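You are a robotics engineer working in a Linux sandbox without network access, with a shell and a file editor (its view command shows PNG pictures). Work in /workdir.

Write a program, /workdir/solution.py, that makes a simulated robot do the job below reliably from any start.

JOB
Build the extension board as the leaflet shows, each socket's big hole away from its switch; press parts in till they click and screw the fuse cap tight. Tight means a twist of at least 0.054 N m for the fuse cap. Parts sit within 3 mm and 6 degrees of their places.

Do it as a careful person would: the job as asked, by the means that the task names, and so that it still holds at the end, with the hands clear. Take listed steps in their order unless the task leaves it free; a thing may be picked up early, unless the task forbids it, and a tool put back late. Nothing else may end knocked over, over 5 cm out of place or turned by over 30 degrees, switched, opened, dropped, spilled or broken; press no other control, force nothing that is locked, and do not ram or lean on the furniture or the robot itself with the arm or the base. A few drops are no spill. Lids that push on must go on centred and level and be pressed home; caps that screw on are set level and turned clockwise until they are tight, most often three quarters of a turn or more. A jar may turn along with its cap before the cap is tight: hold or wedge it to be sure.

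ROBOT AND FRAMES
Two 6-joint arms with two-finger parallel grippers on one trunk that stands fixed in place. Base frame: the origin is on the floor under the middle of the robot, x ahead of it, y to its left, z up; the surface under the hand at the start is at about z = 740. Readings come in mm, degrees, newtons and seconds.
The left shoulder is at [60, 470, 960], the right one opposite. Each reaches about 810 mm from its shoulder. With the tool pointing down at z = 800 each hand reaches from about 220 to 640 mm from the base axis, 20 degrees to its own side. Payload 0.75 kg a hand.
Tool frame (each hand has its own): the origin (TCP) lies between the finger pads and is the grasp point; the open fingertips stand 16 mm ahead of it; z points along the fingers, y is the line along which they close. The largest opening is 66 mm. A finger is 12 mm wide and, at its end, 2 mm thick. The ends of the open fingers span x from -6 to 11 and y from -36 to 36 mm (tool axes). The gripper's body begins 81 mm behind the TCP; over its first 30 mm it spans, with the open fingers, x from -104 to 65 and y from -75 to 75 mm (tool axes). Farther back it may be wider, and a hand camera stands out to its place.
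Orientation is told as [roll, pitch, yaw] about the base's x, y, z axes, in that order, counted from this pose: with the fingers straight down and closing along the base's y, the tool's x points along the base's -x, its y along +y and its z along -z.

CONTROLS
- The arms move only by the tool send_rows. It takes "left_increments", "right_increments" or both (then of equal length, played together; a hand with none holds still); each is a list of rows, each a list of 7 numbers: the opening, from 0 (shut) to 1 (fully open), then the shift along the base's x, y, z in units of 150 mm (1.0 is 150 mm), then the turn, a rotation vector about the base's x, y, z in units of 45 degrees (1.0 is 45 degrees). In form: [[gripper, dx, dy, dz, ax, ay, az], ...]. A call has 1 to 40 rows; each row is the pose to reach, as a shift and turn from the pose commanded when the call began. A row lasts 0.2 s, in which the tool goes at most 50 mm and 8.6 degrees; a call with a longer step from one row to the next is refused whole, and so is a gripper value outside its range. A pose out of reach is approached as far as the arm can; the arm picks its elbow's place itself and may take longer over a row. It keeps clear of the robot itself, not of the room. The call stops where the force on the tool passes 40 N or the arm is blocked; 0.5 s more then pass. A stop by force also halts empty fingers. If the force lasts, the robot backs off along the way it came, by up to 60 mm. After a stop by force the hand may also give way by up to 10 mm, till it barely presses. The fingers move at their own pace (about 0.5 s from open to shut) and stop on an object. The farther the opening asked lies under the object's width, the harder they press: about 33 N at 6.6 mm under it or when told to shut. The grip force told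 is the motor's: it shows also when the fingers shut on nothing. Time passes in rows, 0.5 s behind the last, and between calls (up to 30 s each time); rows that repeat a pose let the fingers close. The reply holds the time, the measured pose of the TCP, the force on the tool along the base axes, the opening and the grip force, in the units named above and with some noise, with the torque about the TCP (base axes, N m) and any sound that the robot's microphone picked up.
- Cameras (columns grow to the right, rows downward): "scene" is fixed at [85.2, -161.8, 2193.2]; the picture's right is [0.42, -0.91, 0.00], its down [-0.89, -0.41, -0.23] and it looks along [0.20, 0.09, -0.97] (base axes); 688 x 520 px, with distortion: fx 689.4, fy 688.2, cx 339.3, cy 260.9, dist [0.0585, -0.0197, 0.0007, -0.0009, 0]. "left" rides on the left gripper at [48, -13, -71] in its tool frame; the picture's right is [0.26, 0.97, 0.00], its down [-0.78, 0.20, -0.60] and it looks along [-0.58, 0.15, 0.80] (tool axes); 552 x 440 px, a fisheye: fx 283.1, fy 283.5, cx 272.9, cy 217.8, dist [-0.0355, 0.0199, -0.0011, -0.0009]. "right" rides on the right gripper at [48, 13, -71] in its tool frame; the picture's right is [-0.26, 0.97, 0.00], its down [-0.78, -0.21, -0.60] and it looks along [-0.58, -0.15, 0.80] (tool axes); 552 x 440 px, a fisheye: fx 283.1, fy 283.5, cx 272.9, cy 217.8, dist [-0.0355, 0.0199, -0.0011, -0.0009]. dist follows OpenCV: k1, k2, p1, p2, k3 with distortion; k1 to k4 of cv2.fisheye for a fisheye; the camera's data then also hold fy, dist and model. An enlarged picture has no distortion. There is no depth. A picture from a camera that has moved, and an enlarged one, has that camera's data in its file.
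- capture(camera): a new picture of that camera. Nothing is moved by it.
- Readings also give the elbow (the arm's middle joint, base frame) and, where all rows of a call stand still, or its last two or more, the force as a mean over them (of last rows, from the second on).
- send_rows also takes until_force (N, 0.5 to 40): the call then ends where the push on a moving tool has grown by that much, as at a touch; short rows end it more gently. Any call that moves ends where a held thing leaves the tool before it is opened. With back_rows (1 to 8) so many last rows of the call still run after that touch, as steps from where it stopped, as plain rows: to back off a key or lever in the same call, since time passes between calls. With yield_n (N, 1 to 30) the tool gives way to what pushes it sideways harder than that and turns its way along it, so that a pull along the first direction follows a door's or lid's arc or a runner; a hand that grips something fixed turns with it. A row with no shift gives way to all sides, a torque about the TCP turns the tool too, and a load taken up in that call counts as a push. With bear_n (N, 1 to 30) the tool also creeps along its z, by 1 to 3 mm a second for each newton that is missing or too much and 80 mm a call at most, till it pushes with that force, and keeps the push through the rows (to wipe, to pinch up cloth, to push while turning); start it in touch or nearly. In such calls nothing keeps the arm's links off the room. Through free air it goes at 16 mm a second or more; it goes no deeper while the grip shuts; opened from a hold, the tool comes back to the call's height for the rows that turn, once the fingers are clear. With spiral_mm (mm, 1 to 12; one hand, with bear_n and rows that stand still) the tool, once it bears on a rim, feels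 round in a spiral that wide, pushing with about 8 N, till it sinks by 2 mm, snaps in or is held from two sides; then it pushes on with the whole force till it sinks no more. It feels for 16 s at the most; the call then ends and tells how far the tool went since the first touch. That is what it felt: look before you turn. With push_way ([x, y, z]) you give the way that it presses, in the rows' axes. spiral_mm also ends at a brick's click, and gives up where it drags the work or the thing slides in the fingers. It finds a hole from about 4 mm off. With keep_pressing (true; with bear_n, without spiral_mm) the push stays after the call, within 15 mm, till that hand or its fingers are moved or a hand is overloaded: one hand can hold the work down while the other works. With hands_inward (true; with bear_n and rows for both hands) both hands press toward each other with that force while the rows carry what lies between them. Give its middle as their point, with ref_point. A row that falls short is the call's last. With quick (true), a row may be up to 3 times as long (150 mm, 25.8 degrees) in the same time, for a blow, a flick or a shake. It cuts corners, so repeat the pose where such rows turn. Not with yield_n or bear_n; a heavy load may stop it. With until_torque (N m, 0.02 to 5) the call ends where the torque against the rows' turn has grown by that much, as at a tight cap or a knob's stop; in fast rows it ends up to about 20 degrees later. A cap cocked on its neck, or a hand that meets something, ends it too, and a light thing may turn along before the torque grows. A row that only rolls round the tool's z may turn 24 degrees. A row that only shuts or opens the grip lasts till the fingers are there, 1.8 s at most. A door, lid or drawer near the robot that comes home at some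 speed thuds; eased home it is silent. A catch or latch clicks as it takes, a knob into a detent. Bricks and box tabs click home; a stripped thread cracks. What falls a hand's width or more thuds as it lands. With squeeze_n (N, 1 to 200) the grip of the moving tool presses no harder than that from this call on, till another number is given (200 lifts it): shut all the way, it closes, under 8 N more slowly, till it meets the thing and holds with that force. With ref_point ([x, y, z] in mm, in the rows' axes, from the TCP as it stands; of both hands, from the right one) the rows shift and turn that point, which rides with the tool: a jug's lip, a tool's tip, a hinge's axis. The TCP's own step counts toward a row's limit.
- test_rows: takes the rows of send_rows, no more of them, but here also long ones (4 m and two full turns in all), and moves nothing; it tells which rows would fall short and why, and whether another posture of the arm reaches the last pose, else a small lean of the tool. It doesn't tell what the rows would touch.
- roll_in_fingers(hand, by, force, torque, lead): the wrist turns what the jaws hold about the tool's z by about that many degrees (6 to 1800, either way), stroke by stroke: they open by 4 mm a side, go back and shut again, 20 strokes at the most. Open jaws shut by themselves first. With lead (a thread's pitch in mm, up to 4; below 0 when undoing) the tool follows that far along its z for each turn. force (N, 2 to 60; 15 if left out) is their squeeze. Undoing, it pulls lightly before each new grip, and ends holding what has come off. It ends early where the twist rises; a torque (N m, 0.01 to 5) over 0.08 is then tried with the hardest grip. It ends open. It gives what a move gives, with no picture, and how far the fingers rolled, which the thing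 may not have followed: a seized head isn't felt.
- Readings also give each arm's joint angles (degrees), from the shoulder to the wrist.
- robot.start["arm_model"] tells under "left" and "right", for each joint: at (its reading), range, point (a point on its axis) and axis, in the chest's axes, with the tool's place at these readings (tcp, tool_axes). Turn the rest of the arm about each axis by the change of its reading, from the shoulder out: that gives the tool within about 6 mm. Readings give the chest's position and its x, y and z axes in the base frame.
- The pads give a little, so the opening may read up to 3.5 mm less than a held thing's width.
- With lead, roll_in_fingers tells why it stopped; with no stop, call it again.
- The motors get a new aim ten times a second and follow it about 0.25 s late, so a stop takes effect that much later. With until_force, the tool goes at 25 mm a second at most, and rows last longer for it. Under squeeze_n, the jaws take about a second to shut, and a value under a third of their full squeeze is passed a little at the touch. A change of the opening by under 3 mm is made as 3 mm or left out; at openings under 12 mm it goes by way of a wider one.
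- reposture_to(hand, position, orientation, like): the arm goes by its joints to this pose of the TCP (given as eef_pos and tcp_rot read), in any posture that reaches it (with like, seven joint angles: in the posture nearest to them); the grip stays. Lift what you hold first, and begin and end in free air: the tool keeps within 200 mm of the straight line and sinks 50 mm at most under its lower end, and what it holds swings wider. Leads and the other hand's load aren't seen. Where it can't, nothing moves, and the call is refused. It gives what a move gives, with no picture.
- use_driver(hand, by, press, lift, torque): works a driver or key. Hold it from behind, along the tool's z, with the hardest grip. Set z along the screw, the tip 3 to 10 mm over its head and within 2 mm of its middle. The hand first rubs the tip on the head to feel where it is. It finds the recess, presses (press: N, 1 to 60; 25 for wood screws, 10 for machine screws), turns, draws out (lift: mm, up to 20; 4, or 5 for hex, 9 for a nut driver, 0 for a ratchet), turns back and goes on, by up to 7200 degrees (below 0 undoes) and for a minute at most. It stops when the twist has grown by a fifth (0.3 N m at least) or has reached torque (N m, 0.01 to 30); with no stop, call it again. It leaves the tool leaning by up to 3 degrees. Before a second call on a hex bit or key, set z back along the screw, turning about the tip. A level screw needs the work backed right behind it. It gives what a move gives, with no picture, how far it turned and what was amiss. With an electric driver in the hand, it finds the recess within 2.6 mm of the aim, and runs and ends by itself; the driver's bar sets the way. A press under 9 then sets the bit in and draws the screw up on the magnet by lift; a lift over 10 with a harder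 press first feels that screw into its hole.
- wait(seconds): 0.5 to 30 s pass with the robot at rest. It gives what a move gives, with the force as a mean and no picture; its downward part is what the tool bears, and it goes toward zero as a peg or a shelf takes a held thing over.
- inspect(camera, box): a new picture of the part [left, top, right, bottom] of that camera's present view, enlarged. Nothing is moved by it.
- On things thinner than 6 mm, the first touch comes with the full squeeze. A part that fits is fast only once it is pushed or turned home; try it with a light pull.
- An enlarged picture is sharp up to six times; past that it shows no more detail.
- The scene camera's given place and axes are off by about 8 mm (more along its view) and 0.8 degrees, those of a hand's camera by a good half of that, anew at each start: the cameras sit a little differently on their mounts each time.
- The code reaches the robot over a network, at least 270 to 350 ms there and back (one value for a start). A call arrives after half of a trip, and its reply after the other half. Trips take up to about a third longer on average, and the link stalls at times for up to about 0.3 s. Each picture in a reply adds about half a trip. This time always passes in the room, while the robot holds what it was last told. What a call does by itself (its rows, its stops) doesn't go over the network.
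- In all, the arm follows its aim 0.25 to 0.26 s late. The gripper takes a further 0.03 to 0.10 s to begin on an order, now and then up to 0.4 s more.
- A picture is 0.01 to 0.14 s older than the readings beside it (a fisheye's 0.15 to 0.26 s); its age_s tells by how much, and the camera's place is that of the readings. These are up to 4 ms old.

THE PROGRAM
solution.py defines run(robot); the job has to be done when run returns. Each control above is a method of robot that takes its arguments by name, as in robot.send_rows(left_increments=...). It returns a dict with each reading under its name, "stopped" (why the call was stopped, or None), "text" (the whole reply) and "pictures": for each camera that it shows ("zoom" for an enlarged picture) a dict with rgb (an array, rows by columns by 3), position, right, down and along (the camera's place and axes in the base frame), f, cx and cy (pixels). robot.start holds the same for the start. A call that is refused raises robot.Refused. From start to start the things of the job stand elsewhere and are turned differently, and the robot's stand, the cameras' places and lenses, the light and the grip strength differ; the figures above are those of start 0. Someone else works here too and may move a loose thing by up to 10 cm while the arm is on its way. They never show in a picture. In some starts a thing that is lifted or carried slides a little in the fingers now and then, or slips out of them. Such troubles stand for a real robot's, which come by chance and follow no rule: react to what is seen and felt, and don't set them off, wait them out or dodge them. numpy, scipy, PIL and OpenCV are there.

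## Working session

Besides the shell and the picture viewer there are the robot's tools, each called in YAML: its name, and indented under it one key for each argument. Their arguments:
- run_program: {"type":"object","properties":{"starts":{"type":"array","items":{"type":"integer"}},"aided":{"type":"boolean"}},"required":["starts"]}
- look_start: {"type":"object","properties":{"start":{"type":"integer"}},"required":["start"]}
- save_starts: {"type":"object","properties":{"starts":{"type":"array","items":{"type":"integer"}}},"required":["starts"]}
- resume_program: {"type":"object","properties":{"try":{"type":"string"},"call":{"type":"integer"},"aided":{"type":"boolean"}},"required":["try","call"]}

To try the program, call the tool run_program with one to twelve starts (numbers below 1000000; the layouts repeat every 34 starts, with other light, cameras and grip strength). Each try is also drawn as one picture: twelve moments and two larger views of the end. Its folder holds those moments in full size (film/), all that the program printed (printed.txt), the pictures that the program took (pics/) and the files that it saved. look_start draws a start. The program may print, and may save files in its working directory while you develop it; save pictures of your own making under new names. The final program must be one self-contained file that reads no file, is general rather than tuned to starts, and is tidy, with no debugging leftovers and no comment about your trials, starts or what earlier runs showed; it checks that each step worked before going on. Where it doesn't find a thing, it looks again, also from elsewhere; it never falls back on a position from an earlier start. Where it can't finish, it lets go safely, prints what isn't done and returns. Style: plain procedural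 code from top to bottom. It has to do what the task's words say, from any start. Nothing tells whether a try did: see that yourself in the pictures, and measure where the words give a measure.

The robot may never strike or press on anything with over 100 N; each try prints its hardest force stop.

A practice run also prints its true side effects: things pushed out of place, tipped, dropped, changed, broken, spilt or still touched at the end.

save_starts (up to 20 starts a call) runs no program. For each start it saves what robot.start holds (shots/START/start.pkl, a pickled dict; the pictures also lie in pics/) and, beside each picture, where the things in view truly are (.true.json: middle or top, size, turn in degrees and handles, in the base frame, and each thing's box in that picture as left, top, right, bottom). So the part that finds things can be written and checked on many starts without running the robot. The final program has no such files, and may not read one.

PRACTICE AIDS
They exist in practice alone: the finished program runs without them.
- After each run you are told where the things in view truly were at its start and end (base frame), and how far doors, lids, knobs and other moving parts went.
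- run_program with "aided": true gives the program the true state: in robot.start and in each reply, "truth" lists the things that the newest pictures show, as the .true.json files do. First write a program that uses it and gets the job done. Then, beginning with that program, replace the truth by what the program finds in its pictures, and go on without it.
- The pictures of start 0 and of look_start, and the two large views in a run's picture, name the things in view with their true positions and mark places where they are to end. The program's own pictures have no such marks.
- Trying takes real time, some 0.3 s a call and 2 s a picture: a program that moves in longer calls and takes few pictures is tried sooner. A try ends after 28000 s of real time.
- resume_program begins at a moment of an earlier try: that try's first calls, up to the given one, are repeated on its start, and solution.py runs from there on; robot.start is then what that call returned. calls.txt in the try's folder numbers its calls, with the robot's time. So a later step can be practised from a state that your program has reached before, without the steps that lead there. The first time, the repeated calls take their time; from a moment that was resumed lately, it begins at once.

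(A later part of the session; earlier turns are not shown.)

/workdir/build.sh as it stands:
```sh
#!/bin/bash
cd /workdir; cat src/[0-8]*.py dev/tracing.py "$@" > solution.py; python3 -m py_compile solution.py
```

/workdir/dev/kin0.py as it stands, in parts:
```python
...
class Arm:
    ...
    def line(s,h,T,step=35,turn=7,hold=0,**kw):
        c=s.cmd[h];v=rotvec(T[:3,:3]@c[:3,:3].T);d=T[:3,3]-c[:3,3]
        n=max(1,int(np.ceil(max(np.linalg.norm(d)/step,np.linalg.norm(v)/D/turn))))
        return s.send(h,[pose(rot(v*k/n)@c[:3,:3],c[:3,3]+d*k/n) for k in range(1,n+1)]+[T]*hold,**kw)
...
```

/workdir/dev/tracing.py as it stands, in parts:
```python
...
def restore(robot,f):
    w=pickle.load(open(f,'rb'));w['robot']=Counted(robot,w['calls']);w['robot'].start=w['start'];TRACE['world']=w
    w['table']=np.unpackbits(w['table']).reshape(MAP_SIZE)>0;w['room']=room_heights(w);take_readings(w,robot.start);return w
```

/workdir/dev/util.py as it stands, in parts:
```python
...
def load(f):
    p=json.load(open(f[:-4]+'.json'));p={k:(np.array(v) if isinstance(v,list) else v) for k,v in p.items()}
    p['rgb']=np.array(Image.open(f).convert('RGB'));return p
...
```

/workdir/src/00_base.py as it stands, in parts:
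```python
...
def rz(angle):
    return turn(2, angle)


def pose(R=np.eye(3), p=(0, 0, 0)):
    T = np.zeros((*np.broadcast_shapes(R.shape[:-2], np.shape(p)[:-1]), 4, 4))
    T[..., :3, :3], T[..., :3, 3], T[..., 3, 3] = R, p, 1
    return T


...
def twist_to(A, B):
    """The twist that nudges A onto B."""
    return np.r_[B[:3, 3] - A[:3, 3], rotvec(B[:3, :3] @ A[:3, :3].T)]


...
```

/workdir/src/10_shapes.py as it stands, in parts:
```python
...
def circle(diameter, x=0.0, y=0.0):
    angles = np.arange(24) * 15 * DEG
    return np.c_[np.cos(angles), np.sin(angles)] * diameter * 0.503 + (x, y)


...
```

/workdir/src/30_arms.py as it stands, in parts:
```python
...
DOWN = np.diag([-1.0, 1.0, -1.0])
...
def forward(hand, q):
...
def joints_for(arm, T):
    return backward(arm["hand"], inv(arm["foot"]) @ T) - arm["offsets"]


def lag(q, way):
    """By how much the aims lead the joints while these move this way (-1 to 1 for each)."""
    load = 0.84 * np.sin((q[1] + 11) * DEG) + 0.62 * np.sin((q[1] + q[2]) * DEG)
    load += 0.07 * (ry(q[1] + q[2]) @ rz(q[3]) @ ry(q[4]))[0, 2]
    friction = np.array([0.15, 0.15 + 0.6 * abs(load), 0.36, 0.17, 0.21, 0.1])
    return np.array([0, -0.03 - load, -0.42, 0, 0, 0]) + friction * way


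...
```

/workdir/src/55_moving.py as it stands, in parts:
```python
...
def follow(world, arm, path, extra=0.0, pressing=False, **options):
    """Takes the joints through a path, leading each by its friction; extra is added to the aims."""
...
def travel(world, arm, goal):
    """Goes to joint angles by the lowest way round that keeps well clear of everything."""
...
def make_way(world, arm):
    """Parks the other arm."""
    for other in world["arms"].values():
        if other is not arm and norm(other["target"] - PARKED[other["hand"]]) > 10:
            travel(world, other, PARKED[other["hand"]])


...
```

```bash
cd /workdir; grep -v "in hand\|remap" runs/026_start0/printed.txt | cut -c1-170
```

```text
===== 0 live rail
[62] plan live rail left True 2.8 7.7 [414.58  -9.96 746.  ] tilts [5, 5] 
[65] look live rail [(0.84)] [-0.93  3.53  0.49  0.05 -0.11 -0.33] #1
[68] at grasp [-0.71 -0.64  2.84 -0.23  0.27 -0.26] [ 1.6 -0.9  2. ] 
[69] shut 6.8 7.7 [-0.14 -0.52  2.8  -0.01 -0.15 -0.38] [0.8 0.1 6.6] 
[74] board 0.79 [-0.65 -0.3  -0.8   0.11 -0.15  0.09] #4
CHECKPOINT above0 74
[74] corners [58.18 58.38  6.51  5.59] [-12. -12.  20.  18.] [13. 13. -3. -2.] [44. 43. 18. 19.] 
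[77] board 0.81 [0.74 0.33 0.6  0.05 0.04 0.02] #6
[78] above [ 1 -1] [-2.66 -2.06 -4.6  22.85  1.71  0.06] 
[80] dipped [-2.46 -1.56  3.1  22.84  1.68 -0.  ] 
[81] stage [-0.2  -2.    3.82 22.76  2.    0.09] [-2.9  6.9  2.3] 
[82] stage [ 2.36 -3.27  1.4  22.92 -0.1   0.23] [ 5.3 -8.1 -3.4] 
[83] stage [ 2.9  -1.54 -0.01 23.31 -0.36 -0.01] [ 7.3 -7.2 -3.1] 
[84] stage [ 3.14  3.5   2.88 -0.2  -0.2  -0.05] [-6.2 11.1  5.7] 
[85] stage [ 3.02  3.17  3.19 -0.21 -0.19 -0.14] [-1.8  1.3 11.3] 
[87] board 0.81 [-3.01 -2.15 -0.24  0.1  -0.09 -0.67] #8
[87] in? 6.9 [ 0.98 -1.58  4.51 -0.21  1.36  0.69] 
[88] corners [58.83 58.62  6.1   7.66] [-13. -13.  20.  18.] [13. 13. -3. -2.] [42. 41. 18. 19.] 
[91] board 0.82 [-0.62  0.24  0.32  0.03  0.12 -0.  ] #10
[92] above [-1 -1] [-2.23 -2.03 -3.21 23.18 -1.96 -0.02] 
[96] dipped [-1.98 -1.7   2.23 23.16 -1.9  -0.18] 
[97] stage [ 1.5  -2.56  2.92 23.25 -1.67 -0.03] [ 4.1 -7.3 -3.5] 
[98] stage [ 2.46 -3.19  1.87 23.32 -0.12  0.11] [-4.3  7.6  5. ] 
[99] stage [ 3.24 -1.63  1.77 23.35 -0.27  0.52] [ 6.2 -7.2 -2.1] 
[100] stage [ 1.9   2.18  4.72  0.4  -0.31  0.01] [-5.1  5.8  5.7] 
[101] stage [-0.98 -0.28  6.3   0.2  -0.09 -0.22] [-6.3  6.2  3.1] 
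[103] board 0.82 [-1.49  0.61  0.08  0.07  0.08 -0.8 ] #12
[103] in? 2.0 [1.7  0.04 1.57 0.52 0.21 0.27] 
[105] press 6 [ 1.36 -0.49  0.99 -0.2  -0.48  0.  ] [ 6.6 -7.6  7.3] 
[106] pressed False [ 0.21  1.41 -0.03  0.38 -0.18 -0.01] 
[109] board 0.84 [-0.22 -0.35  0.03 -0.04 -0.13  0.2 ] #13
[109] check 0.88 [-0.41 -0.15  0.49 -0.22 -0.16  0.06] #14
CHECKPOINT done0 109
===== 1 neutral rail
[109] plan neutral rail left True 0.5 7.7 [436.33 -12.4  746.05] tilts [15, 15] 
[112] look neutral rail [(0.83)] [ 0.83  5.57 -0.31  0.01  0.75 -0.09] #15
[115] at grasp [ 0.27  0.07  0.14 -0.16 -0.1  -0.2 ] [ 1.6 -0.5  3. ] 
[116] shut 10.6 7.7 [ 0.15  0.19  0.04 -0.16  0.01 -0.17] [0.5 0.3 2.7] 
[121] board 0.74 [-0.28  0.54 -0.52 -0.27  0.09 -0.14] #18
CHECKPOINT above1 121
[121] corners [62.03 54.7   2.25  2.79] [-14. -11.   7.  11.] [8. 8. 4. 5.] [10. 13. 14. 15.] 
[124] board 0.8 [ 0.15 -0.04  0.98 -0.1  -0.14 -0.07] #20
[126] above [-1 -1] [-1.26 -1.79 -3.73 23.09 -1.54  0.05] 
[128] dipped [-2.25 -2.59  2.82 23.24 -1.62 -0.23] 
[129] stage [-0.12 -2.66  3.79 23.15 -1.71 -0.66] [ 5.2 -8.2 -3.4] 
[130] stage [ 1.42 -1.67  3.07 23.07  0.    0.15] [-3.7  4.2  1. ] 
[131] stage [ 2.52  0.28  3.22 23.2   0.04  0.47] [ 7.1 -7.7 -4.5] 
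[132] stage [2.11 3.05 6.88 0.12 0.29 0.23] [-6.3  5.4  2.7] 
[133] stage [ 0.74  1.08  6.62 -0.26  0.41  0.09] [-9.3 10.6  6. ] 
[135] board 0.84 [-2.49  2.37 -0.27 -0.08 -0.1   0.46] #22
[135] in? 1.0 [ 0.54  0.52  0.69 -0.65  0.15 -0.05] 
[137] press 6 [ 0.92 -1.89  2.37  0.27 -1.27 -0.13] [ 2.7 -5.1 -0.8] 
[138] pressed False [ 1.52  1.06  1.77  0.88  0.09 -0.06] 
[142] board 0.82 [ 0.58 -0.06  0.17  0.11 -0.01  0.09] #23
[142] check 0.83 [-0.35  0.08  1.24  0.48 -0.37 -0.02] #24
CHECKPOINT done1 142
===== 2 earth rail
[142] plan earth rail left True 1.3 7.7 [461.27 -10.26 746.55] tilts [10, 10] 
[144] look earth rail [(0.92)] [1.49 6.87 1.32 0.2  0.18 0.02] #25
[147] at grasp [-0.3   0.7   0.96 -0.    0.09  0.12] [0.2 0.6 1.7] 
[148] shut 6.8 7.7 [-0.44  0.5   0.79  0.13  0.03  0.11] [0.6 1.4 6. ] 
[154] board 0.8 [-0.59 -0.07 -0.25  0.39 -0.21 -0.14] #28
CHECKPOINT above2 154
[154] corners [61.31 61.71  3.98  3.47] [-13. -13.  16.  16.] [-3. -2.  7.  7.] [16. 15. 25. 27.] 
[157] board 0.76 [ 0.72 -0.57 -0.61  0.06 -0.24  0.22] #30
[159] above [ 1 -1] [-2.5  -1.17 -2.4  22.68  1.75 -0.06] 
[161] dipped [-3.01 -1.66  3.35 22.48  1.7   0.28] 
[162] stage [ 0.69 -1.11  3.34 22.32  1.72  0.39] [-5.1  7.8  0.6] 
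[163] stage [ 1.61 -1.58  3.29 22.56  0.19 -0.21] [ 5.4 -7.3 -2.4] 
[164] stage [ 2.08  0.23  1.91 22.83 -0.02  0.56] [ 8.  -8.1 -3.6] 
[165] stage [ 3.25  5.42  3.26 -0.57 -0.24 -0.56] [-7.7  9.5  5.2] 
[166] stage [ 3.24  4.65  2.86 -0.59 -0.33 -0.75] [ 1.6 -2.4 10.3] 
[168] board 0.71 [-3.51 -1.7   0.34  0.18 -0.02 -1.51] #32
[168] in? 5.9 [ 1.31 -1.33  3.77  0.45  1.18  1.04] 
[169] corners [61.14 61.9   3.96  5.52] [-13. -13.  17.  16.] [-2. -3.  9.  9.] [17. 17. 29. 30.] 
[171] board 0.71 [ 0.24 -0.68 -0.51 -0.21  0.09  0.07] #34
[173] above [-1 -1] [-2.57 -2.78 -2.69 22.87 -1.86 -0.1 ] 
[177] dipped [-2.18 -2.57  2.84 22.94 -1.64 -0.47] 
[178] stage [ 0.69 -3.54  3.03 23.21 -1.75 -0.42] [ 4.3 -6.4 -3.2] 
[179] stage [ 3.92 -3.64  3.09 23.2   0.42 -0.35] [-5.4  6.1  4.2] 
[180] stage [ 3.99 -2.18  2.04 23.23  0.46 -0.05] [ 5.6 -6.9 -2.2] 
[181] stage [ 1.75  1.06  3.37  0.31 -0.01  0.26] [-7.4  9.1  5.8] 
[182] stage [-0.75 -1.13  5.79  0.19 -0.29 -0.23] [-8.2  8.7  4. ] 
[183] board 0.66 [-1.35  0.57  0.56 -0.07  0.14 -0.5 ] #36
[183] in? 3.8 [0.56 0.48 2.43 1.91 0.7  0.12] 
[185] press 6 [ 2.22 -0.38  1.18 -0.15 -0.24  0.09] [ 2.1 -2.5 11.2] 
[186] pressed False [-0.04  2.01  0.47  0.14 -0.04 -0.02] 
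[189] board 0.76 [ 0.29 -0.27  0.67  0.32  0.05  0.01] #37
[189] check 0.92 [ 0.26 -0.37 -0.37 -1.03 -0.6  -0.15] #38
CHECKPOINT done2 189
===== 3 surge guard
[189] plan surge guard right False 4.2 40 [272.41 -19.52 739.9 ] tilts [10, 10] 
[192] look surge guard [(0.85)] [-5.71 -2.17  0.3  -0.33  0.11 -0.07] #39
[195] at grasp [-0.58  0.31  0.26  0.09 -0.02 -0.07] [1.9 0.7 2.7] 
[196] shut 38.8 40 [-0.98  0.1   0.04  0.04  0.07  0.03] [-1.3 -0.9  4.7] 
[201] put down [ 0.55 -0.46 -0.92 -0.    0.06 -0.1 ] [-0.8 -3.2  5.5] 
[203] plan surge guard left True 0.0 40 [437.39 116.35 747.95] tilts [0, 1] 
[206] look surge guard [(0.9)] [ 0.1   1.38  0.06  0.37  0.42 -0.02] #41
[209] at grasp [-0.08 -0.27  0.79  0.19  0.25 -0.41] [ 0.3 -0.2  1.8] 
[210] shut 38.8 40 [-0.19 -0.17  0.49  0.19  0.25 -0.42] [ 0.  -0.2  4.8] 
[213] board 0.74 [-0.06  0.   -2.   -0.54  0.14  0.03] #43
CHECKPOINT above3 213
[213] corners [1.02 0.13 2.95 2.44] [10. 23. 14. 20.] [5. 6. 6. 5.] [21. 16. 16. 14.] 
[215] board 0.81 [-0.35  0.03  0.22 -0.15  0.2   0.12] #45
[217] above [-1  1] [ -2.1   -1.43  -3.65  -8.46 -14.41  -0.29] 
[219] dipped [ -2.08  -2.74   4.35  -8.82 -14.36  -0.48] 
[220] stage [  0.06   0.37   4.22  -8.6  -14.21  -0.7 ] [-6.4  1.8  1.7] 
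[221] stage [ 2.06  2.83  4.27  0.42  0.33 -0.44] [-5.5  3.4  2.6] 
[222] stage [ 1.83  2.74  4.36  0.33  0.43 -0.43] [-3.6  4.   5.3] 
[223] board 0.67 [ 0.71  0.86 -0.07  0.05 -0.14 -0.03] #47
[223] in? 1.0 [ 0.26  0.37  0.87  0.51  0.03 -0.29] 
[225] press 6 [ 1.82 -0.07  1.62  0.02 -0.22 -0.08] [-1.6  2.3 10. ] 
[226] press 12 [ 1.82 -0.19  1.33  0.02 -0.32 -0.08] [ 1.   0.  17.4] 
[227] press 18 [ 1.91 -0.29  1.03  0.02 -0.31 -0.18] [ 3.7 -1.9 22.9] 
[228] ROBOT send_rows heard: snap
[228] press 24 [ 2.08  0.22 -0.07  0.02 -0.2  -0.19] [ 2.3 -0.6 25.1] 
[229] press 30 [ 2.05  0.21 -0.2  -0.08 -0.2  -0.1 ] [ 2.1 -0.8 30.7] 
[230] pressed False [-0.56  2.36 -0.28  0.21  0.03 -0.09] 
[233] board 0.71 [-0.02  0.24  0.24 -0.06 -0.   -0.08] #48
[233] check 0.95 [-0.26  0.17 -0.03  0.14  1.04  0.1 ] #49
CHECKPOINT done3 233
===== 4 frame
[233] plan frame left True 1.0 20.5 [431.44   9.68 770.47] tilts [0, 0] 
[239] look frame [(0.21)] [  6.83 -12.52  -0.62   0.77   0.32  -0.81] #50
SETBACK the frame isn't where it was
[251] plan frame left True 1.0 20.5 [431.44   9.68 770.47] tilts [0, 0] 
[257] look frame [(0.73)] [ 4.86  9.19  1.07 -0.32  0.32  0.29] #51
[260] at grasp [-0.22 -0.51  0.81 -0.35 -0.25 -0.1 ] [1.7 0.6 2.6] 
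[261] shut 20.1 20.5 [-0.32 -0.51  0.61 -0.35 -0.25 -0.1 ] [0.3 0.7 5.8] 
[268] board 0.83 [ 0.23  0.79 -0.46  0.03  0.02 -0.13] #54
CHECKPOINT above4 268
[268] corners [-0.53 -0.76  1.38  1.23] [11. 12. 17. 15.] [18. 18. 19. 19.] [57. 57. 54. 55.] 
[273] board 0.77 [-0.67 -0.02 -0.63  0.14 -0.18  0.06] #56
[274] above [-1  1] [-2.2  -2.07 -4.16 -3.21 -1.36  0.13] 
[276] dipped [-1.68 -3.31  2.36 -3.33 -1.28  0.05] 
[277] stage [-1.22 -3.28  2.22 -3.4  -1.35 -0.58] [  9.1 -10.9  -4. ] 
[278] stage [ 6.07 -1.37  1.11 -3.29  0.54  0.2 ] [-7.1  7.9 -0.8] 
[279] stage [ 4.69  4.28  0.68 -3.13  0.8  -0.29] [-1.4  0.7  0.3] 
[280] stage [ 4.05  4.83 -0.07  0.22  0.31 -0.24] [ 7.2 -8.2  0.2] 
[281] stage [ 2.62  3.76  0.44  0.33  0.   -0.27] [ 2.3 -0.3  2.4] 
[285] board 0.62 [ 2.1   0.5   0.6  -0.01 -0.03 -0.31] #58
[285] in? 4.1 [-4.09  0.29  1.95 -0.1   0.89 -0.07] 
[286] corners [-0.44  1.45  1.29  1.03] [11. 13. 17. 15.] [18. 18. 18. 19.] [57. 57. 54. 55.] 
[291] board 0.78 [-0.33  0.13  0.38  0.04  0.01  0.03] #60
[292] above [1 1] [-1.79 -2.19 -3.71 -3.31  1.46  0.08] 
[295] dipped [-1.7  -2.45  3.14 -3.32  1.43  0.1 ] 
[296] stage [ 1.88 -5.01  4.69 -3.81  1.53 -0.06] [-7.4  9.6  0.9] 
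[297] stage [ 2.4  -3.9   4.36 -3.61  0.31  0.06] [ 7.5 -7.2 -4.5] 
[298] stage [ 2.12  1.42  3.15 -3.72 -0.07  0.08] [-7.2  7.4 -0.2] 
[299] stage [ 2.62  2.55  1.36 -0.19 -0.23  0.03] [ 7.6 -7.6 -1. ] 
[300] stage [ 1.53  2.06 -0.62  0.32 -0.54  0.18] [ 7.5 -9.8 -0.3] 
[304] board 0.63 [-0.32 -0.79  0.06  0.02 -0.09  0.06] #62
[304] in? 4.9 [-0.8   0.56  3.12  0.77 -0.5  -0.01] 
[305] corners [1.57 1.33 1.28 1.15] [11. 13. 17. 15.] [18. 18. 18. 19.] [57. 56. 54. 56.] 
[310] board 0.6 [-0.31  1.01  0.71 -0.09 -0.06  0.05] #64
[312] above [ 1 -1] [-2.28 -2.65 -2.77  3.09  1.26  0.29] 
[314] dipped [-2.55 -1.67  3.54  2.86  1.34  0.23] 
[315] stage [ 1.17 -1.34  3.2   2.91  1.44  0.29] [-5.6  7.1 -0.2] 
[316] stage [ 5.2  -1.23  0.95  3.19 -0.47 -0.01] [ 7.8 -9.6 -3.5] 
[317] stage [ 3.85  0.33  0.28  3.11 -0.59  0.33] [ 6.6 -5.9 -3.7] 
[318] stage [ 3.91  1.58  0.71 -0.31 -0.66  0.55] [-4.9  7.4  0.3] 
[319] stage [ 3.61  1.76  1.44 -0.34 -0.55  0.26] [-6.9  7.   4.2] 
[323] board 0.57 [-3.85  0.37 -0.55 -0.11  0.02  0.69] #66
[323] in? 4.0 [ 1.83  0.46  1.17 -0.73 -0.95 -0.34] 
[324] corners [1.02 1.03 1.8  3.45] [12. 14. 18. 16.] [18. 18. 19. 19.] [57. 57. 54. 55.] 
[329] board 0.78 [ 0.2  -1.59 -0.49  0.24 -0.02 -0.18] #68
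[331] above [1 1] [-1.62 -1.84 -5.76 -2.92  1.16 -0.02] 
[333] dipped [-0.87 -2.6   3.63 -3.04  1.24 -0.09] 
[334] stage [ 1.85 -3.81  5.35 -3.42  1.33 -0.05] [-8.4 10.4  0.6] 
[335] stage [ 2.97 -2.35  4.98 -3.63 -0.09 -0.03] [ 9.  -9.6 -4.3] 
[336] stage [ 3.17  1.55  3.62 -3.33 -0.26 -0.  ] [-6.7  8.8 -0.3] 
[337] stage [ 3.57  2.32  1.08 -0.09 -0.65  0.01] [ 6.3 -7.6  0.2] 
[338] stage [ 2.45  1.05  0.57  0.4  -0.65 -0.02] [ 3.1 -2.9 -3.1] 
[342] board 0.59 [-0.31 -1.26  0.93 -0.18 -0.02 -0.08] #70
[342] in? 1.7 [-0.86 -0.    1.   -0.03 -0.3  -0.03] 
[344] press 6 [ 0.56 -0.55  1.24 -0.41 -0.38  0.07] [ 5.7 -7.   1.3] 
[345] press 12 [ 0.08 -0.03  0.85 -0.31 -0.28  0.07] [ 4.1 -4.3  3.9] 
[346] press 18 [ 0.64 -0.05 -0.16 -0.42 -0.37  0.05] [  9.7 -11.4   9.3] 
[347] press 24 [ 0.44 -0.05 -0.36 -0.42 -0.37  0.05] [ 5.1 -5.5 13.2] 
[348] press 30 [ 0.44 -0.07 -0.55 -0.42 -0.47  0.05] [ 10.7 -10.   21.8] 
[349] pressed False [-0.51  0.28  1.54  0.28 -0.19 -0.11] 
[355] board 0.6 [-1.06  1.78 -0.08 -0.13  0.13  0.02] #71
[355] check 0.66 [-0.03 -0.04 -0.25 -0.76  0.16  0.01] #72
CHECKPOINT done4 355
===== 5 charger
SETBACK no hand can get at the charger
SETBACK no hand can get at the charger
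SETBACK no hand can get at the charger
```

View /workdir/runs/026_start0/film.png

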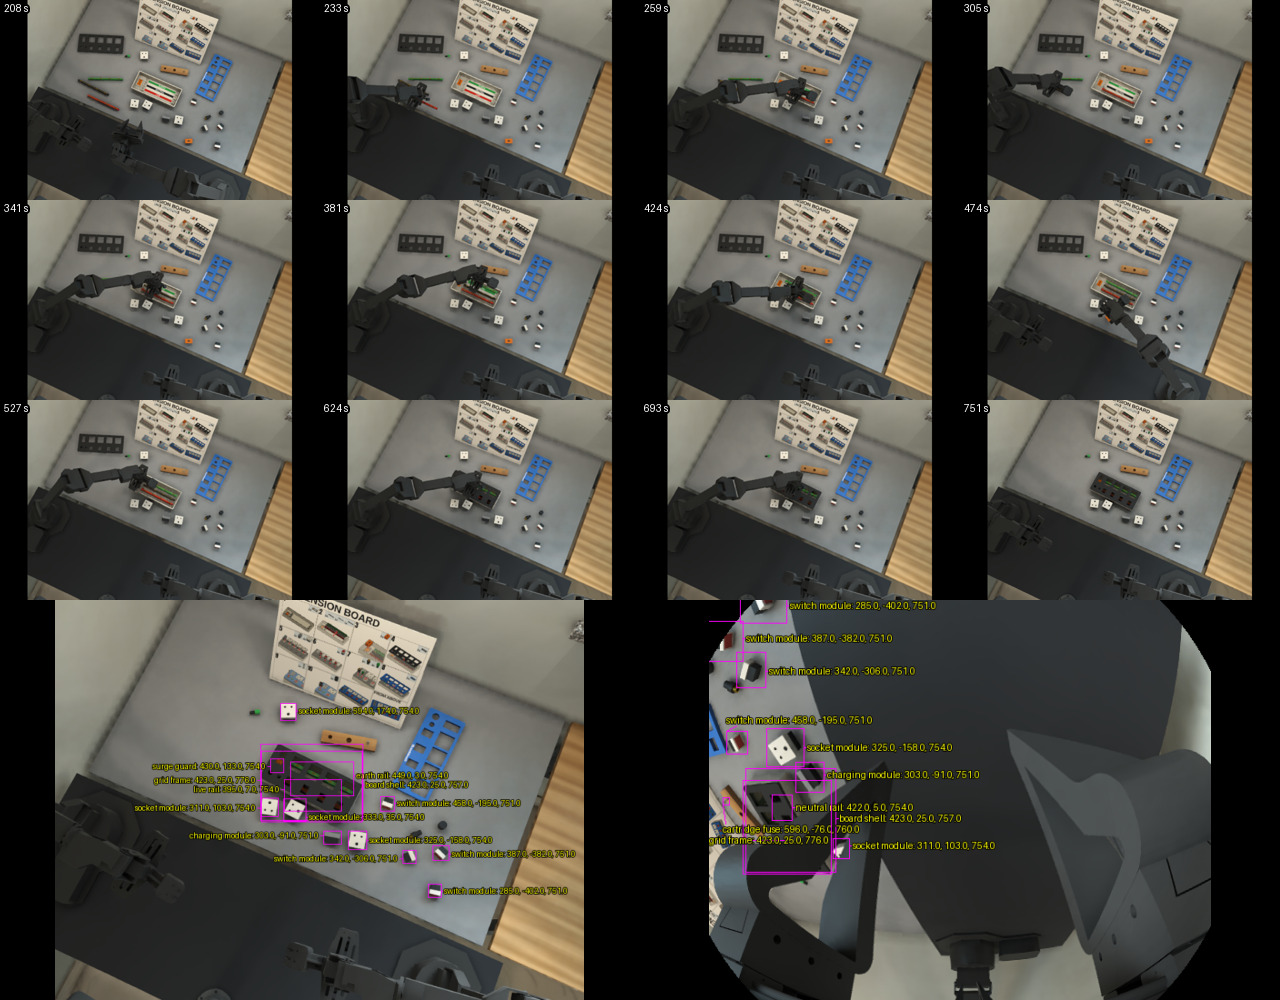

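```bash
cd /workdir && ls -l --time-style=full-iso runs/026_start0/{o001.jpg,o072.jpg,printed.txt} && cat > dev/e20.py <<'EOF'
def run(robot):
    world=restore(robot,'/workdir/runs/013_start0/ck_cal.pkl')
    arm=world['arms']['left'];make_way(world,arm)
    T=pose(rz(-40)@DOWN,(430,40,880));q0=joints_for(arm,T)
    travel(world,arm,q0);rng=np.random.default_rng(0);log=[]
    for k in range(260):
        size=rng.choice([.05,.1,.2,.3,.5,.8,1.3,2.5],6)
        sg=np.where(rng.random(6)<.3,-1,1)*np.sign(arm['way']+1e-9)
        sg=np.where(np.abs(arm['target']-q0)>3,-np.sign(arm['target']-q0),sg)
        n=rng.choice([1,3,6]);before=arm['joints'].copy();t0=arm['target'].copy();w0=arm['way'].copy();a0=arm['aim'].copy()
        r=follow(world,arm,np.linspace(t0,t0+size*sg,n+1)[1:])
        log.append(dict(n=n,before=before,t0=t0,w0=w0,a0=a0,t=arm['target'].copy(),w=arm['way'].copy(),a=arm['aim'].copy(),after=arm['joints'].copy(),time=r['time_s'],f=arm['force']))
    pickle.dump(log,open('log.pkl','wb'))
EOF
./build.sh dev/ins.py dev/e20.py
```

```text
-rw-r--r-- 1 agent agent 33702 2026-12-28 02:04:30.863428429 +0000 runs/026_start0/o001.jpg
-rw-r--r-- 1 agent agent 59813 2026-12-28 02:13:53.015403184 +0000 runs/026_start0/o072.jpg
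-rw-r--r-- 1 agent agent 14902 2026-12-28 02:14:34.755401309 +0000 runs/026_start0/printed.txt
```

resume_program:
  try: "013_start0"
  call: 62

```text
start 0: the program ran to its end; ended at 600 s after 262 calls; force stops 0; side effects: none; picture: runs/027_start0/film.png
truly, at the start (base frame, mm): board shell middle [438.0, 24.0, 757.0], turned -91.0 degrees; earth rail middle [377.0, 322.0, 748.0], turned -67.0 degrees; neutral rail middle [305.0, 364.0, 748.0], turned 87.0 degrees; live rail middle [247.0, 272.0, 748.0], turned 89.0 degrees; surge guard middle [242.0, -253.0, 748.0], turned 26.0 degrees; grid frame middle [564.0, 444.0, 746.0], turned -69.0 degrees; socket module middle [594.0, 174.0, 754.0], turned 115.0 degrees; switch module middle [458.0, -195.0, 751.0], turned 3.0 degrees; socket module middle [311.0, 103.0, 754.0], turned -75.0 degrees; switch module middle [285.0, -402.0, 751.0], turned 12.0 degrees; socket module middle [333.0, 35.0, 754.0], turned 176.0 degrees; switch module middle [342.0, -306.0, 751.0], turned 134.0 degrees; socket module middle [325.0, -158.0, 754.0], turned 103.0 degrees; switch module middle [387.0, -382.0, 751.0], turned -23.0 degrees; charging module middle [303.0, -91.0, 751.0], turned -168.0 degrees; pilot lamp middle [556.0, 267.0, 747.0], turned 33.0 degrees
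truly, at the end (base frame, mm): board shell middle [438.0, 24.0, 757.0], turned -91.0 degrees; earth rail middle [377.0, 322.0, 748.0], turned -67.0 degrees; neutral rail middle [305.0, 364.0, 748.0], turned 87.0 degrees; live rail middle [247.0, 272.0, 748.0], turned 89.0 degrees; cartridge fuse middle [596.0, -76.0, 760.0], turned -77.0 degrees; surge guard middle [242.0, -253.0, 748.0], turned 26.0 degrees; grid frame middle [564.0, 444.0, 746.0], turned -69.0 degrees; socket module middle [594.0, 174.0, 754.0], turned 115.0 degrees; switch module middle [458.0, -195.0, 751.0], turned 3.0 degrees; socket module middle [311.0, 103.0, 754.0], turned -75.0 degrees; switch module middle [285.0, -402.0, 751.0], turned 12.0 degrees; socket module middle [333.0, 35.0, 754.0], turned 176.0 degrees; switch module middle [342.0, -306.0, 751.0], turned 134.0 degrees; socket module middle [325.0, -158.0, 754.0], turned 103.0 degrees; switch module middle [387.0, -382.0, 751.0], turned -23.0 degrees; charging module middle [303.0, -91.0, 751.0], turned -168.0 degrees
```

```bash
cd /workdir && python3 -c "import matplotlib" ; cat > dev/an2.py <<'EOF'
exec(open('/workdir/dev/vutil.py').read())
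L=pickle.load(open('/workdir/runs/027_start0/log.pkl','rb'))
g=lambda k:np.array([l[k] for l in L])
t,t0,a,a0,af,bf,w,w0,n=map(g,('t','t0','a','a0','after','before','w','w0','n'))
step=t-t0;err=af-t;rev=np.sign(step)!=np.sign(w0)
print(t.mean(0))
for j in range(6):
    print('J',j+1)
    for s in (1,-1):
        row=[]
        for size in (.05,.1,.2,.3,.5,.8,1.3,2.5):
            for r in (0,1):
                m=(np.abs(np.abs(step[:,j])-size)<.01)&(np.sign(step[:,j])==s)&(rev[:,j]==r)
                row.append('%5.2f±%.2f'%(err[m,j].mean(),err[m,j].std()) if m.sum()>1 else '     -    ')
        print(' cont',s,' '.join(row[::2]));print(' rev ',s,' '.join(row[1::2]))
# scatter: lag before move (new aim - joint before) vs lag after
im=np.full((600,1200,3),255,np.uint8)
for j in range(6):
    ox,oy=(j%3)*400+200,(j//3)*300+150
    sag=np.array([lag(q,0)[j] for q in t])
    x=a[:,j]-bf[:,j]-sag;y=a[:,j]-af[:,j]-sag
    cv2.line(im,(ox-190,oy),(ox+190,oy),(180,180,180));cv2.line(im,(ox,oy-140),(ox,oy+140),(180,180,180))
    sy=130 if j in(1,) else 250
    for k in range(-3,4): cv2.line(im,(ox+k*60,oy-3),(ox+k*60,oy+3),(0,0,0))
    for k in range(-10,11):
        if abs(k*.1*sy)<145: cv2.line(im,(ox-3,int(oy+k*.1*sy)),(ox+3,int(oy+k*.1*sy)),(0,0,0))
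    for xx,yy,nn in zip(x,y,n): cv2.circle(im,(int(ox+xx*60),int(oy-yy*sy)),2,{1:(255,0,0),3:(0,160,0),6:(0,0,255)}[nn],-1)
    cv2.putText(im,'J%d'%(j+1),(ox-190,oy-130),0,.6,(0,0,0))
Image.fromarray(im).save('/workdir/v/a.png')
EOF
python3 dev/an2.py
```

```text
[-47.03  43.66  57.19  -5.75  77.27 -10.45]
J 1
 cont 1  0.03±0.05 -0.01±0.02  0.02±0.06 -0.01±0.06  0.01±0.06  0.04±0.05  0.04±0.11  0.11±0.12
 rev  1 -0.09±0.05 -0.07±0.08 -0.03±0.07 -0.02±0.07 -0.09±0.07 -0.01±0.05  0.09±0.15  0.16±0.04
 cont -1 -0.00±0.06  0.03±0.06  0.01±0.06  0.07±0.08  0.02±0.06 -0.06±0.08  0.01±0.11 -0.09±0.15
 rev  -1  0.08±0.07  0.12±0.07  0.07±0.06  0.02±0.08 -0.02±0.05  0.03±0.10  0.05±0.04 -0.02±0.05
J 2
 cont 1  0.13±0.17  0.15±0.08  0.03±0.17  0.00±0.10 -0.01±0.18 -0.08±0.10 -0.02±0.14 -0.10±0.12
 rev  1 -0.03±0.11 -0.18±0.11 -0.04±0.09 -0.00±0.19 -0.11±0.18 -0.09±0.16 -0.09±0.22 -0.17±0.15
 cont -1 -0.05±0.12 -0.08±0.07 -0.02±0.05  0.00±0.09 -0.02±0.12  0.09±0.14  0.07±0.16  0.07±0.16
 rev  -1  0.20±0.18  0.13±0.12 -0.02±0.14  0.00±0.11  0.04±0.16  0.04±0.10  0.19±0.21  0.22±0.18
J 3
 cont 1  0.36±0.27  0.12±0.35  0.14±0.27  0.08±0.31  0.07±0.21  0.08±0.26 -0.01±0.33  0.04±0.26
 rev  1 -0.36±0.17 -0.12±0.34 -0.01±0.24  0.10±0.32  0.03±0.13 -0.04±0.36  0.14±0.22 -0.20±0.12
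 cont -1 -0.21±0.13 -0.07±0.27 -0.26±0.24 -0.06±0.25  0.01±0.15  0.02±0.24  0.07±0.30  0.15±0.33
 rev  -1  0.21±0.12  0.16±0.13  0.02±0.08  0.03±0.13  0.14±0.17  0.16±0.11  0.11±0.36 -0.06±0.32
J 4
 cont 1  0.10±0.11  0.12±0.14  0.11±0.14 -0.01±0.12  0.05±0.14  0.01±0.11  0.00±0.14 -0.10±0.13
 rev  1 -0.13±0.09  0.03±0.10  0.06±0.11  0.06±0.16 -0.01±0.17  0.05±0.09 -0.04±0.07      -    
 cont -1 -0.14±0.14 -0.08±0.09 -0.07±0.12  0.05±0.12  0.01±0.12  0.01±0.14 -0.02±0.15  0.11±0.14
 rev  -1  0.13±0.09  0.05±0.09 -0.01±0.16 -0.07±0.11 -0.07±0.13  0.02±0.06 -0.05±0.12  0.11±0.06
J 5
 cont 1  0.25±0.10  0.14±0.17  0.20±0.26  0.28±0.27  0.20±0.26  0.20±0.26 -0.03±0.22 -0.19±0.19
 rev  1 -0.01±0.23      -      0.03±0.23 -0.02±0.12  0.02±0.19  0.22±0.36  0.00±0.22 -0.03±0.21
 cont -1 -0.14±0.24 -0.18±0.19 -0.09±0.15 -0.28±0.25 -0.19±0.21 -0.01±0.16  0.02±0.25  0.12±0.19
 rev  -1  0.17±0.17  0.14±0.16      -     -0.08±0.18 -0.32±0.21 -0.10±0.14  0.13±0.30  0.12±0.18
J 6
 cont 1  0.02±0.12  0.04±0.10  0.01±0.15 -0.04±0.17 -0.05±0.13 -0.06±0.15 -0.25±0.12 -0.16±0.16
 rev  1 -0.06±0.09 -0.07±0.06  0.01±0.15 -0.02±0.16 -0.12±0.16 -0.02±0.09 -0.09±0.17 -0.14±0.09
 cont -1 -0.02±0.07  0.06±0.10  0.02±0.13 -0.00±0.13  0.08±0.14  0.12±0.17  0.23±0.09  0.16±0.21
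 rev  -1  0.03±0.10  0.11±0.08 -0.00±0.15  0.05±0.20 -0.11±0.13  0.05±0.03  0.18±0.12  0.15±0.16Traceback (most recent call last):
  File "<string>", line 1, in <module>
    import matplotlib
ModuleNotFoundError: No module named 'matplotlib'
```

View /workdir/v/a.png

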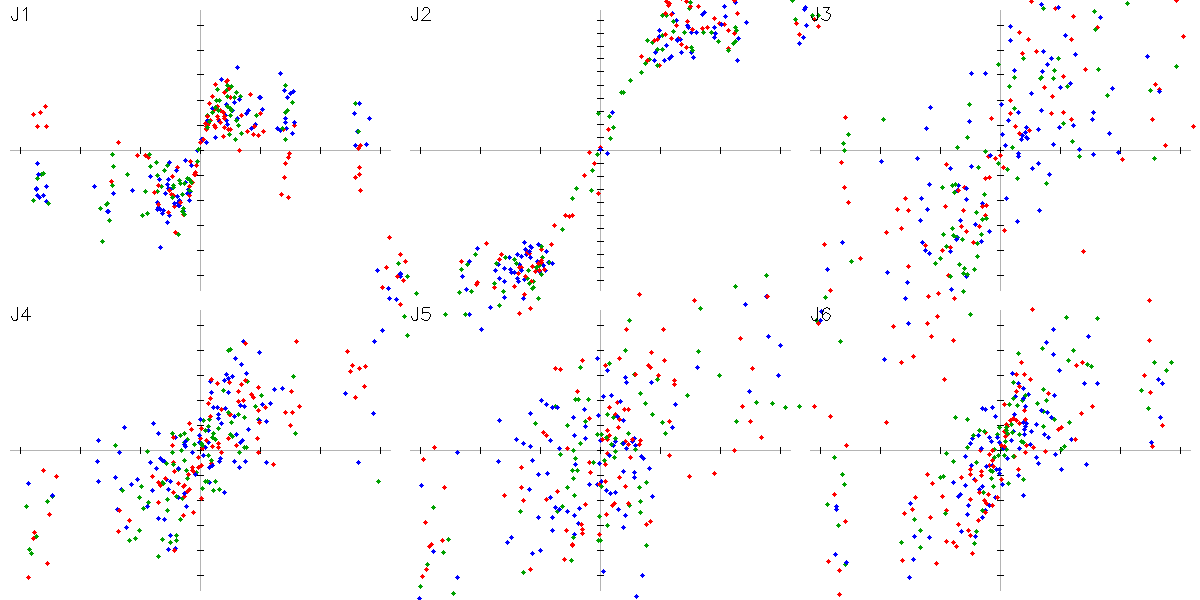

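```bash
cd /workdir && cat > dev/an3.py <<'EOF'
exec(open('/workdir/dev/vutil.py').read())
L=pickle.load(open('/workdir/runs/027_start0/log.pkl','rb'))
g=lambda k:np.array([l[k] for l in L])
t,t0,a,a0,af,bf,w,w0,n=map(g,('t','t0','a','a0','after','before','w','w0','n'))
step=t-t0;err=af-t
print('corr\n',np.corrcoef(err.T))
T=forward('left',af);T0=forward('left',t)
tw=np.array([twist_to(A,B) for A,B in zip(T0,T)]);tw[:,:3]=tw[:,:3]@rz(-47);tw[:,3:]=tw[:,3:]@rz(-47)
print('cart std (radial,tang,z)',tw.std(0))
X=np.c_[w,step,bf-t0,np.ones(len(t))]
for j in range(6):
    c=np.linalg.lstsq(X,err[:,j],rcond=None)[0];print('J',j+1,'way',c[:6],'step',c[6:12],'prev',c[12:18],'res %.3f of %.3f'%((X@c-err[:,j]).std(),err[:,j].std()))
X=np.c_[w,w0,step,np.sign(step)/n[:,None],step/n[:,None],np.ones(len(t))]
for j in range(6):
    c=np.linalg.lstsq(X,err[:,j],rcond=None)[0];print('J',j+1,'way',c[:6],'w0',c[6:12],'step',c[12:18],'sg/n',c[18:24],'v',c[24:30],'res %.3f'%((X@c-err[:,j]).std()))
EOF
python3 dev/an3.py
```

```text
corr
 [[ 1.    0.05 -0.04 -0.39  0.06  0.26]
 [ 0.05  1.   -0.67 -0.08  0.56 -0.07]
 [-0.04 -0.67  1.   -0.03 -0.63  0.04]
 [-0.39 -0.08 -0.03  1.   -0.02 -0.32]
 [ 0.06  0.56 -0.63 -0.02  1.   -0.05]
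 [ 0.26 -0.07  0.04 -0.32 -0.05  1.  ]]
cart std (radial,tang,z) [0.95 0.88 1.29 0.14 0.27 0.17]
J 1 way [-0.02  0.02 -0.01  0.01  0.   -0.01] step [ 0.04 -0.    0.    0.02 -0.   -0.  ] prev [ 0.1  -0.08 -0.08 -0.08 -0.02  0.01] res 0.082 of 0.099
J 2 way [-0.01  0.04 -0.02 -0.    0.   -0.  ] step [ 0.01 -0.07  0.02 -0.   -0.02  0.01] prev [ 0.1   0.09 -0.09  0.06 -0.08  0.01] res 0.149 of 0.166
J 3 way [-0.01  0.04  0.12 -0.02 -0.   -0.01] step [ 0.01  0.05 -0.09  0.02  0.04 -0.  ] prev [-0.08  0.01  0.29 -0.02  0.04  0.17] res 0.247 of 0.293
J 4 way [-0.01 -0.02  0.01  0.08  0.01  0.02] step [ 0.01  0.01 -0.01 -0.07 -0.   -0.  ] prev [-0.06  0.06 -0.    0.16 -0.08  0.  ] res 0.125 of 0.144
J 5 way [ 0.01 -0.01 -0.    0.    0.18  0.01] step [-0.01 -0.05 -0.03 -0.01 -0.13  0.  ] prev [ 0.11 -0.04 -0.05  0.03  0.07 -0.05] res 0.212 of 0.266
J 6 way [ 0.03 -0.01 -0.02  0.01 -0.02 -0.01] step [ 0.    0.    0.01  0.01  0.01 -0.08] prev [ 0.14  0.09  0.07 -0.06  0.01  0.07] res 0.140 of 0.171
J 1 way [-0.    0.02 -0.01  0.02 -0.01 -0.01] w0 [ 0.01  0.   -0.01  0.    0.01 -0.  ] step [-0.03 -0.    0.01  0.    0.    0.  ] sg/n [-0.05 -0.01 -0.01 -0.02  0.02  0.02] v [ 0.15 -0.01 -0.    0.02 -0.   -0.02] res 0.065
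J 2 way [-0.    0.06 -0.03  0.02  0.01 -0.02] w0 [ 0.02  0.05 -0.   -0.01  0.    0.01] step [ 0.   -0.09  0.02 -0.02 -0.04  0.04] sg/n [-0.   -0.09  0.03 -0.01 -0.03  0.02] v [-0.01  0.05 -0.01  0.01  0.04 -0.04] res 0.139
J 3 way [-0.03  0.07  0.18 -0.06 -0.01 -0.01] w0 [-0.02 -0.03  0.03  0.01 -0.01 -0.02] step [ 0.04  0.04 -0.11  0.03  0.06 -0.03] sg/n [ 0.02 -0.03 -0.18  0.02  0.06  0.04] v [-0.05  0.    0.08 -0.02 -0.06  0.03] res 0.247
J 4 way [-0.01 -0.04 -0.    0.09  0.02  0.02] w0 [-0.01  0.01  0.01  0.01 -0.02  0.01] step [ 0.    0.03  0.01 -0.05 -0.   -0.02] sg/n [-0.01  0.05  0.02 -0.02 -0.01 -0.01] v [ 0.02 -0.03 -0.03 -0.03 -0.02  0.04] res 0.124
J 5 way [ 0.02 -0.02 -0.05  0.04  0.2   0.01] w0 [ 0.01  0.03  0.01 -0.01  0.03 -0.  ] step [-0.04 -0.06  0.   -0.03 -0.16  0.04] sg/n [-0.01  0.    0.08 -0.04 -0.08  0.01] v [ 0.04  0.02 -0.07  0.03  0.09 -0.06] res 0.204
J 6 way [ 0.02 -0.   -0.02  0.02 -0.02  0.02] w0 [ 0.01 -0.01 -0.01 -0.    0.01 -0.01] step [ 0.02  0.02  0.    0.02  0.02 -0.09] sg/n [ 0.02  0.    0.01 -0.02  0.01 -0.07] v [-0.05 -0.03  0.02 -0.   -0.02  0.03] res 0.138
```

```bash
cd /workdir && cat > dev/e21.py <<'EOF'
def run(robot):
    world=restore(robot,'/workdir/runs/013_start0/ck_cal.pkl')
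    arm=world['arms']['left'];make_way(world,arm)
    T=pose(rz(-40)@DOWN,(430,40,880));q0=joints_for(arm,T)
    travel(world,arm,q0)
    for name,d in (('J5',np.array([0,0,0,0,.06,0])),('J2',np.array([0,.03,0,0,0,0])),('J3',np.array([0,0,.05,0,0,0]))):
      for dither in (0,1.5):
        follow(world,arm,[arm['target']+d*k for k in (5,10,12)])
        out=[];q1=arm['target'].copy()
        for k in range(16):
            q=arm['target']+d
            follow(world,arm,[q,q],extra=np.array([[0,0,0,0,0,dither],[0]*6]))
            out.append(arm['joints']-q1)
        out=np.array(out)
        print(name,dither);print(out.T[[1,2,4,5]])
EOF
./build.sh dev/ins.py dev/e21.py
```

```text
(no output)
```

resume_program:
  try: "013_start0"
  call: 62

```text
start 0: the program ran to its end; ended at 341 s after 104 calls; force stops 0; side effects: none; picture: runs/028_start0/film.png
truly, at the start (base frame, mm): board shell middle [438.0, 24.0, 757.0], turned -91.0 degrees; earth rail middle [377.0, 322.0, 748.0], turned -67.0 degrees; neutral rail middle [305.0, 364.0, 748.0], turned 87.0 degrees; live rail middle [247.0, 272.0, 748.0], turned 89.0 degrees; surge guard middle [242.0, -253.0, 748.0], turned 26.0 degrees; grid frame middle [564.0, 444.0, 746.0], turned -69.0 degrees; socket module middle [594.0, 174.0, 754.0], turned 115.0 degrees; switch module middle [458.0, -195.0, 751.0], turned 3.0 degrees; socket module middle [311.0, 103.0, 754.0], turned -75.0 degrees; switch module middle [285.0, -402.0, 751.0], turned 12.0 degrees; socket module middle [333.0, 35.0, 754.0], turned 176.0 degrees; switch module middle [342.0, -306.0, 751.0], turned 134.0 degrees; socket module middle [325.0, -158.0, 754.0], turned 103.0 degrees; switch module middle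 [387.0, -382.0, 751.0], turned -23.0 degrees; charging module middle [303.0, -91.0, 751.0], turned -168.0 degrees; pilot lamp middle [556.0, 267.0, 747.0], turned 33.0 degrees
truly, at the end (base frame, mm): board shell middle [438.0, 24.0, 757.0], turned -91.0 degrees; earth rail middle [377.0, 322.0, 748.0], turned -67.0 degrees; neutral rail middle [305.0, 364.0, 748.0], turned 87.0 degrees; live rail middle [247.0, 272.0, 748.0], turned 89.0 degrees; cartridge fuse middle [596.0, -76.0, 760.0], turned -77.0 degrees; surge guard middle [242.0, -253.0, 748.0], turned 26.0 degrees; grid frame middle [564.0, 444.0, 746.0], turned -69.0 degrees; socket module middle [594.0, 174.0, 754.0], turned 115.0 degrees; switch module middle [458.0, -195.0, 751.0], turned 3.0 degrees; socket module middle [311.0, 103.0, 754.0], turned -75.0 degrees; switch module middle [285.0, -402.0, 751.0], turned 12.0 degrees; socket module middle [333.0, 35.0, 754.0], turned 176.0 degrees; switch module middle [342.0, -306.0, 751.0], turned 134.0 degrees; socket module middle [325.0, -158.0, 754.0], turned 103.0 degrees; switch module middle [387.0, -382.0, 751.0], turned -23.0 degrees; charging module middle [303.0, -91.0, 751.0], turned -168.0 degrees
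J5 0
[[ 0.29  0.29  0.25  0.25  0.31  0.28  0.29  0.33  0.34  0.26  0.29  0.32  0.36  0.29  0.38  0.36]
 [-0.34 -0.09  0.01  0.04  0.32  0.34  0.3   0.23  0.19  0.29  0.2   0.12  0.    0.13 -0.02  0.01]
 [-0.13 -0.19 -0.24 -0.25  0.12  0.21  0.25  0.28  0.31  0.61  0.67  0.72  0.8   0.64  0.8   0.78]
 [-0.18 -0.17 -0.05 -0.07 -0.09 -0.01 -0.01 -0.01 -0.   -0.1  -0.11 -0.11 -0.11 -0.1  -0.1  -0.09]]
J5 1.5
[[ 0.33  0.4   0.28  0.39  0.32  0.35  0.4   0.41  0.38  0.34  0.4   0.41  0.38  0.42  0.45  0.35]
 [ 0.05 -0.09  0.2  -0.06  0.11  0.06 -0.1  -0.11 -0.06  0.01 -0.12 -0.17 -0.11 -0.1  -0.13  0.08]
 [ 0.19  0.23  0.04  0.31  0.33  0.27  0.75  0.64  0.73  0.5   0.78  0.89  0.76  0.72  0.97  0.76]
 [ 0.39  0.61  0.31  0.37  0.37  0.46  0.45  0.51  0.49  0.38  0.34  0.45  0.47  0.36  0.5   0.76]]
J2 0
[[ 0.07  0.05  0.02  0.08  0.08  0.09  0.12  0.13  0.15  0.15  0.27  0.36  0.38  0.42  0.37  0.58]
 [-0.15 -0.05  0.1   0.03  0.04  0.06  0.04  0.06  0.06  0.12  0.15  0.06  0.03 -0.04  0.06 -0.14]
 [-0.08 -0.16 -0.28 -0.17 -0.19 -0.22 -0.22 -0.25 -0.29 -0.35  0.12  0.22  0.22  0.25  0.11  0.19]
 [ 0.55  0.55  0.56  0.56  0.56  0.56  0.57  0.57  0.53  0.53  0.57  0.54  0.6   0.6   0.61  0.62]]
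J2 1.5
[[ 0.23  0.17  0.25  0.25  0.2   0.35  0.35  0.67  0.65  0.64  0.68  0.69  0.65  0.73  0.84  0.85]
 [-0.24 -0.07 -0.21 -0.16 -0.05 -0.35 -0.18 -0.62 -0.37 -0.44 -0.5  -0.21 -0.18 -0.33 -0.5  -0.49]
 [ 0.35 -0.16 -0.01 -0.07 -0.13 -0.12  0.05  0.08  0.03  0.23  0.01 -0.27  0.04  0.14  0.37 -0.03]
 [ 0.66  0.49  0.58  0.64  0.63  0.43  0.27  0.49  0.36  0.77  0.51  0.57  0.29  0.47  0.38  1.02]]
J3 0
[[ 0.46  0.51  0.48  0.5   0.46  0.46  0.55  0.57  0.54  0.51  0.52  0.62  0.59  0.57  0.54  0.53]
 [-0.16 -0.01  0.08  0.53  0.65  0.66  0.5   0.72  0.8   0.84  0.8   0.66  0.73  0.81  1.44  1.48]
 [ 0.03  0.04 -0.02 -0.19 -0.27 -0.26 -0.1  -0.13 -0.17 -0.06 -0.03  0.11  0.06  0.   -0.39 -0.41]
 [ 0.32  0.3   0.31  0.34  0.35  0.32  0.32  0.29  0.29  0.31  0.3   0.3   0.3   0.3   0.34  0.29]]
J3 1.5
[[ 0.54  0.51  0.5   0.45  0.51  0.49  0.51  0.53  0.45  0.5   0.52  0.52  0.46  0.48  0.48  0.51]
 [ 0.35  0.45  0.7   0.74  0.66  0.7   0.91  0.85  1.11  1.    1.1   1.25  1.44  1.41  1.4   1.36]
 [-0.18  0.03 -0.07  0.14 -0.06  0.12  0.02  0.04 -0.03  0.14 -0.2  -0.25 -0.08 -0.05 -0.05 -0.14]
 [ 0.5   0.32  0.63  0.47  0.42  0.39  0.47  0.37  0.48  0.57  0.4   0.43  0.29  0.47  0.38  0.38]]
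```

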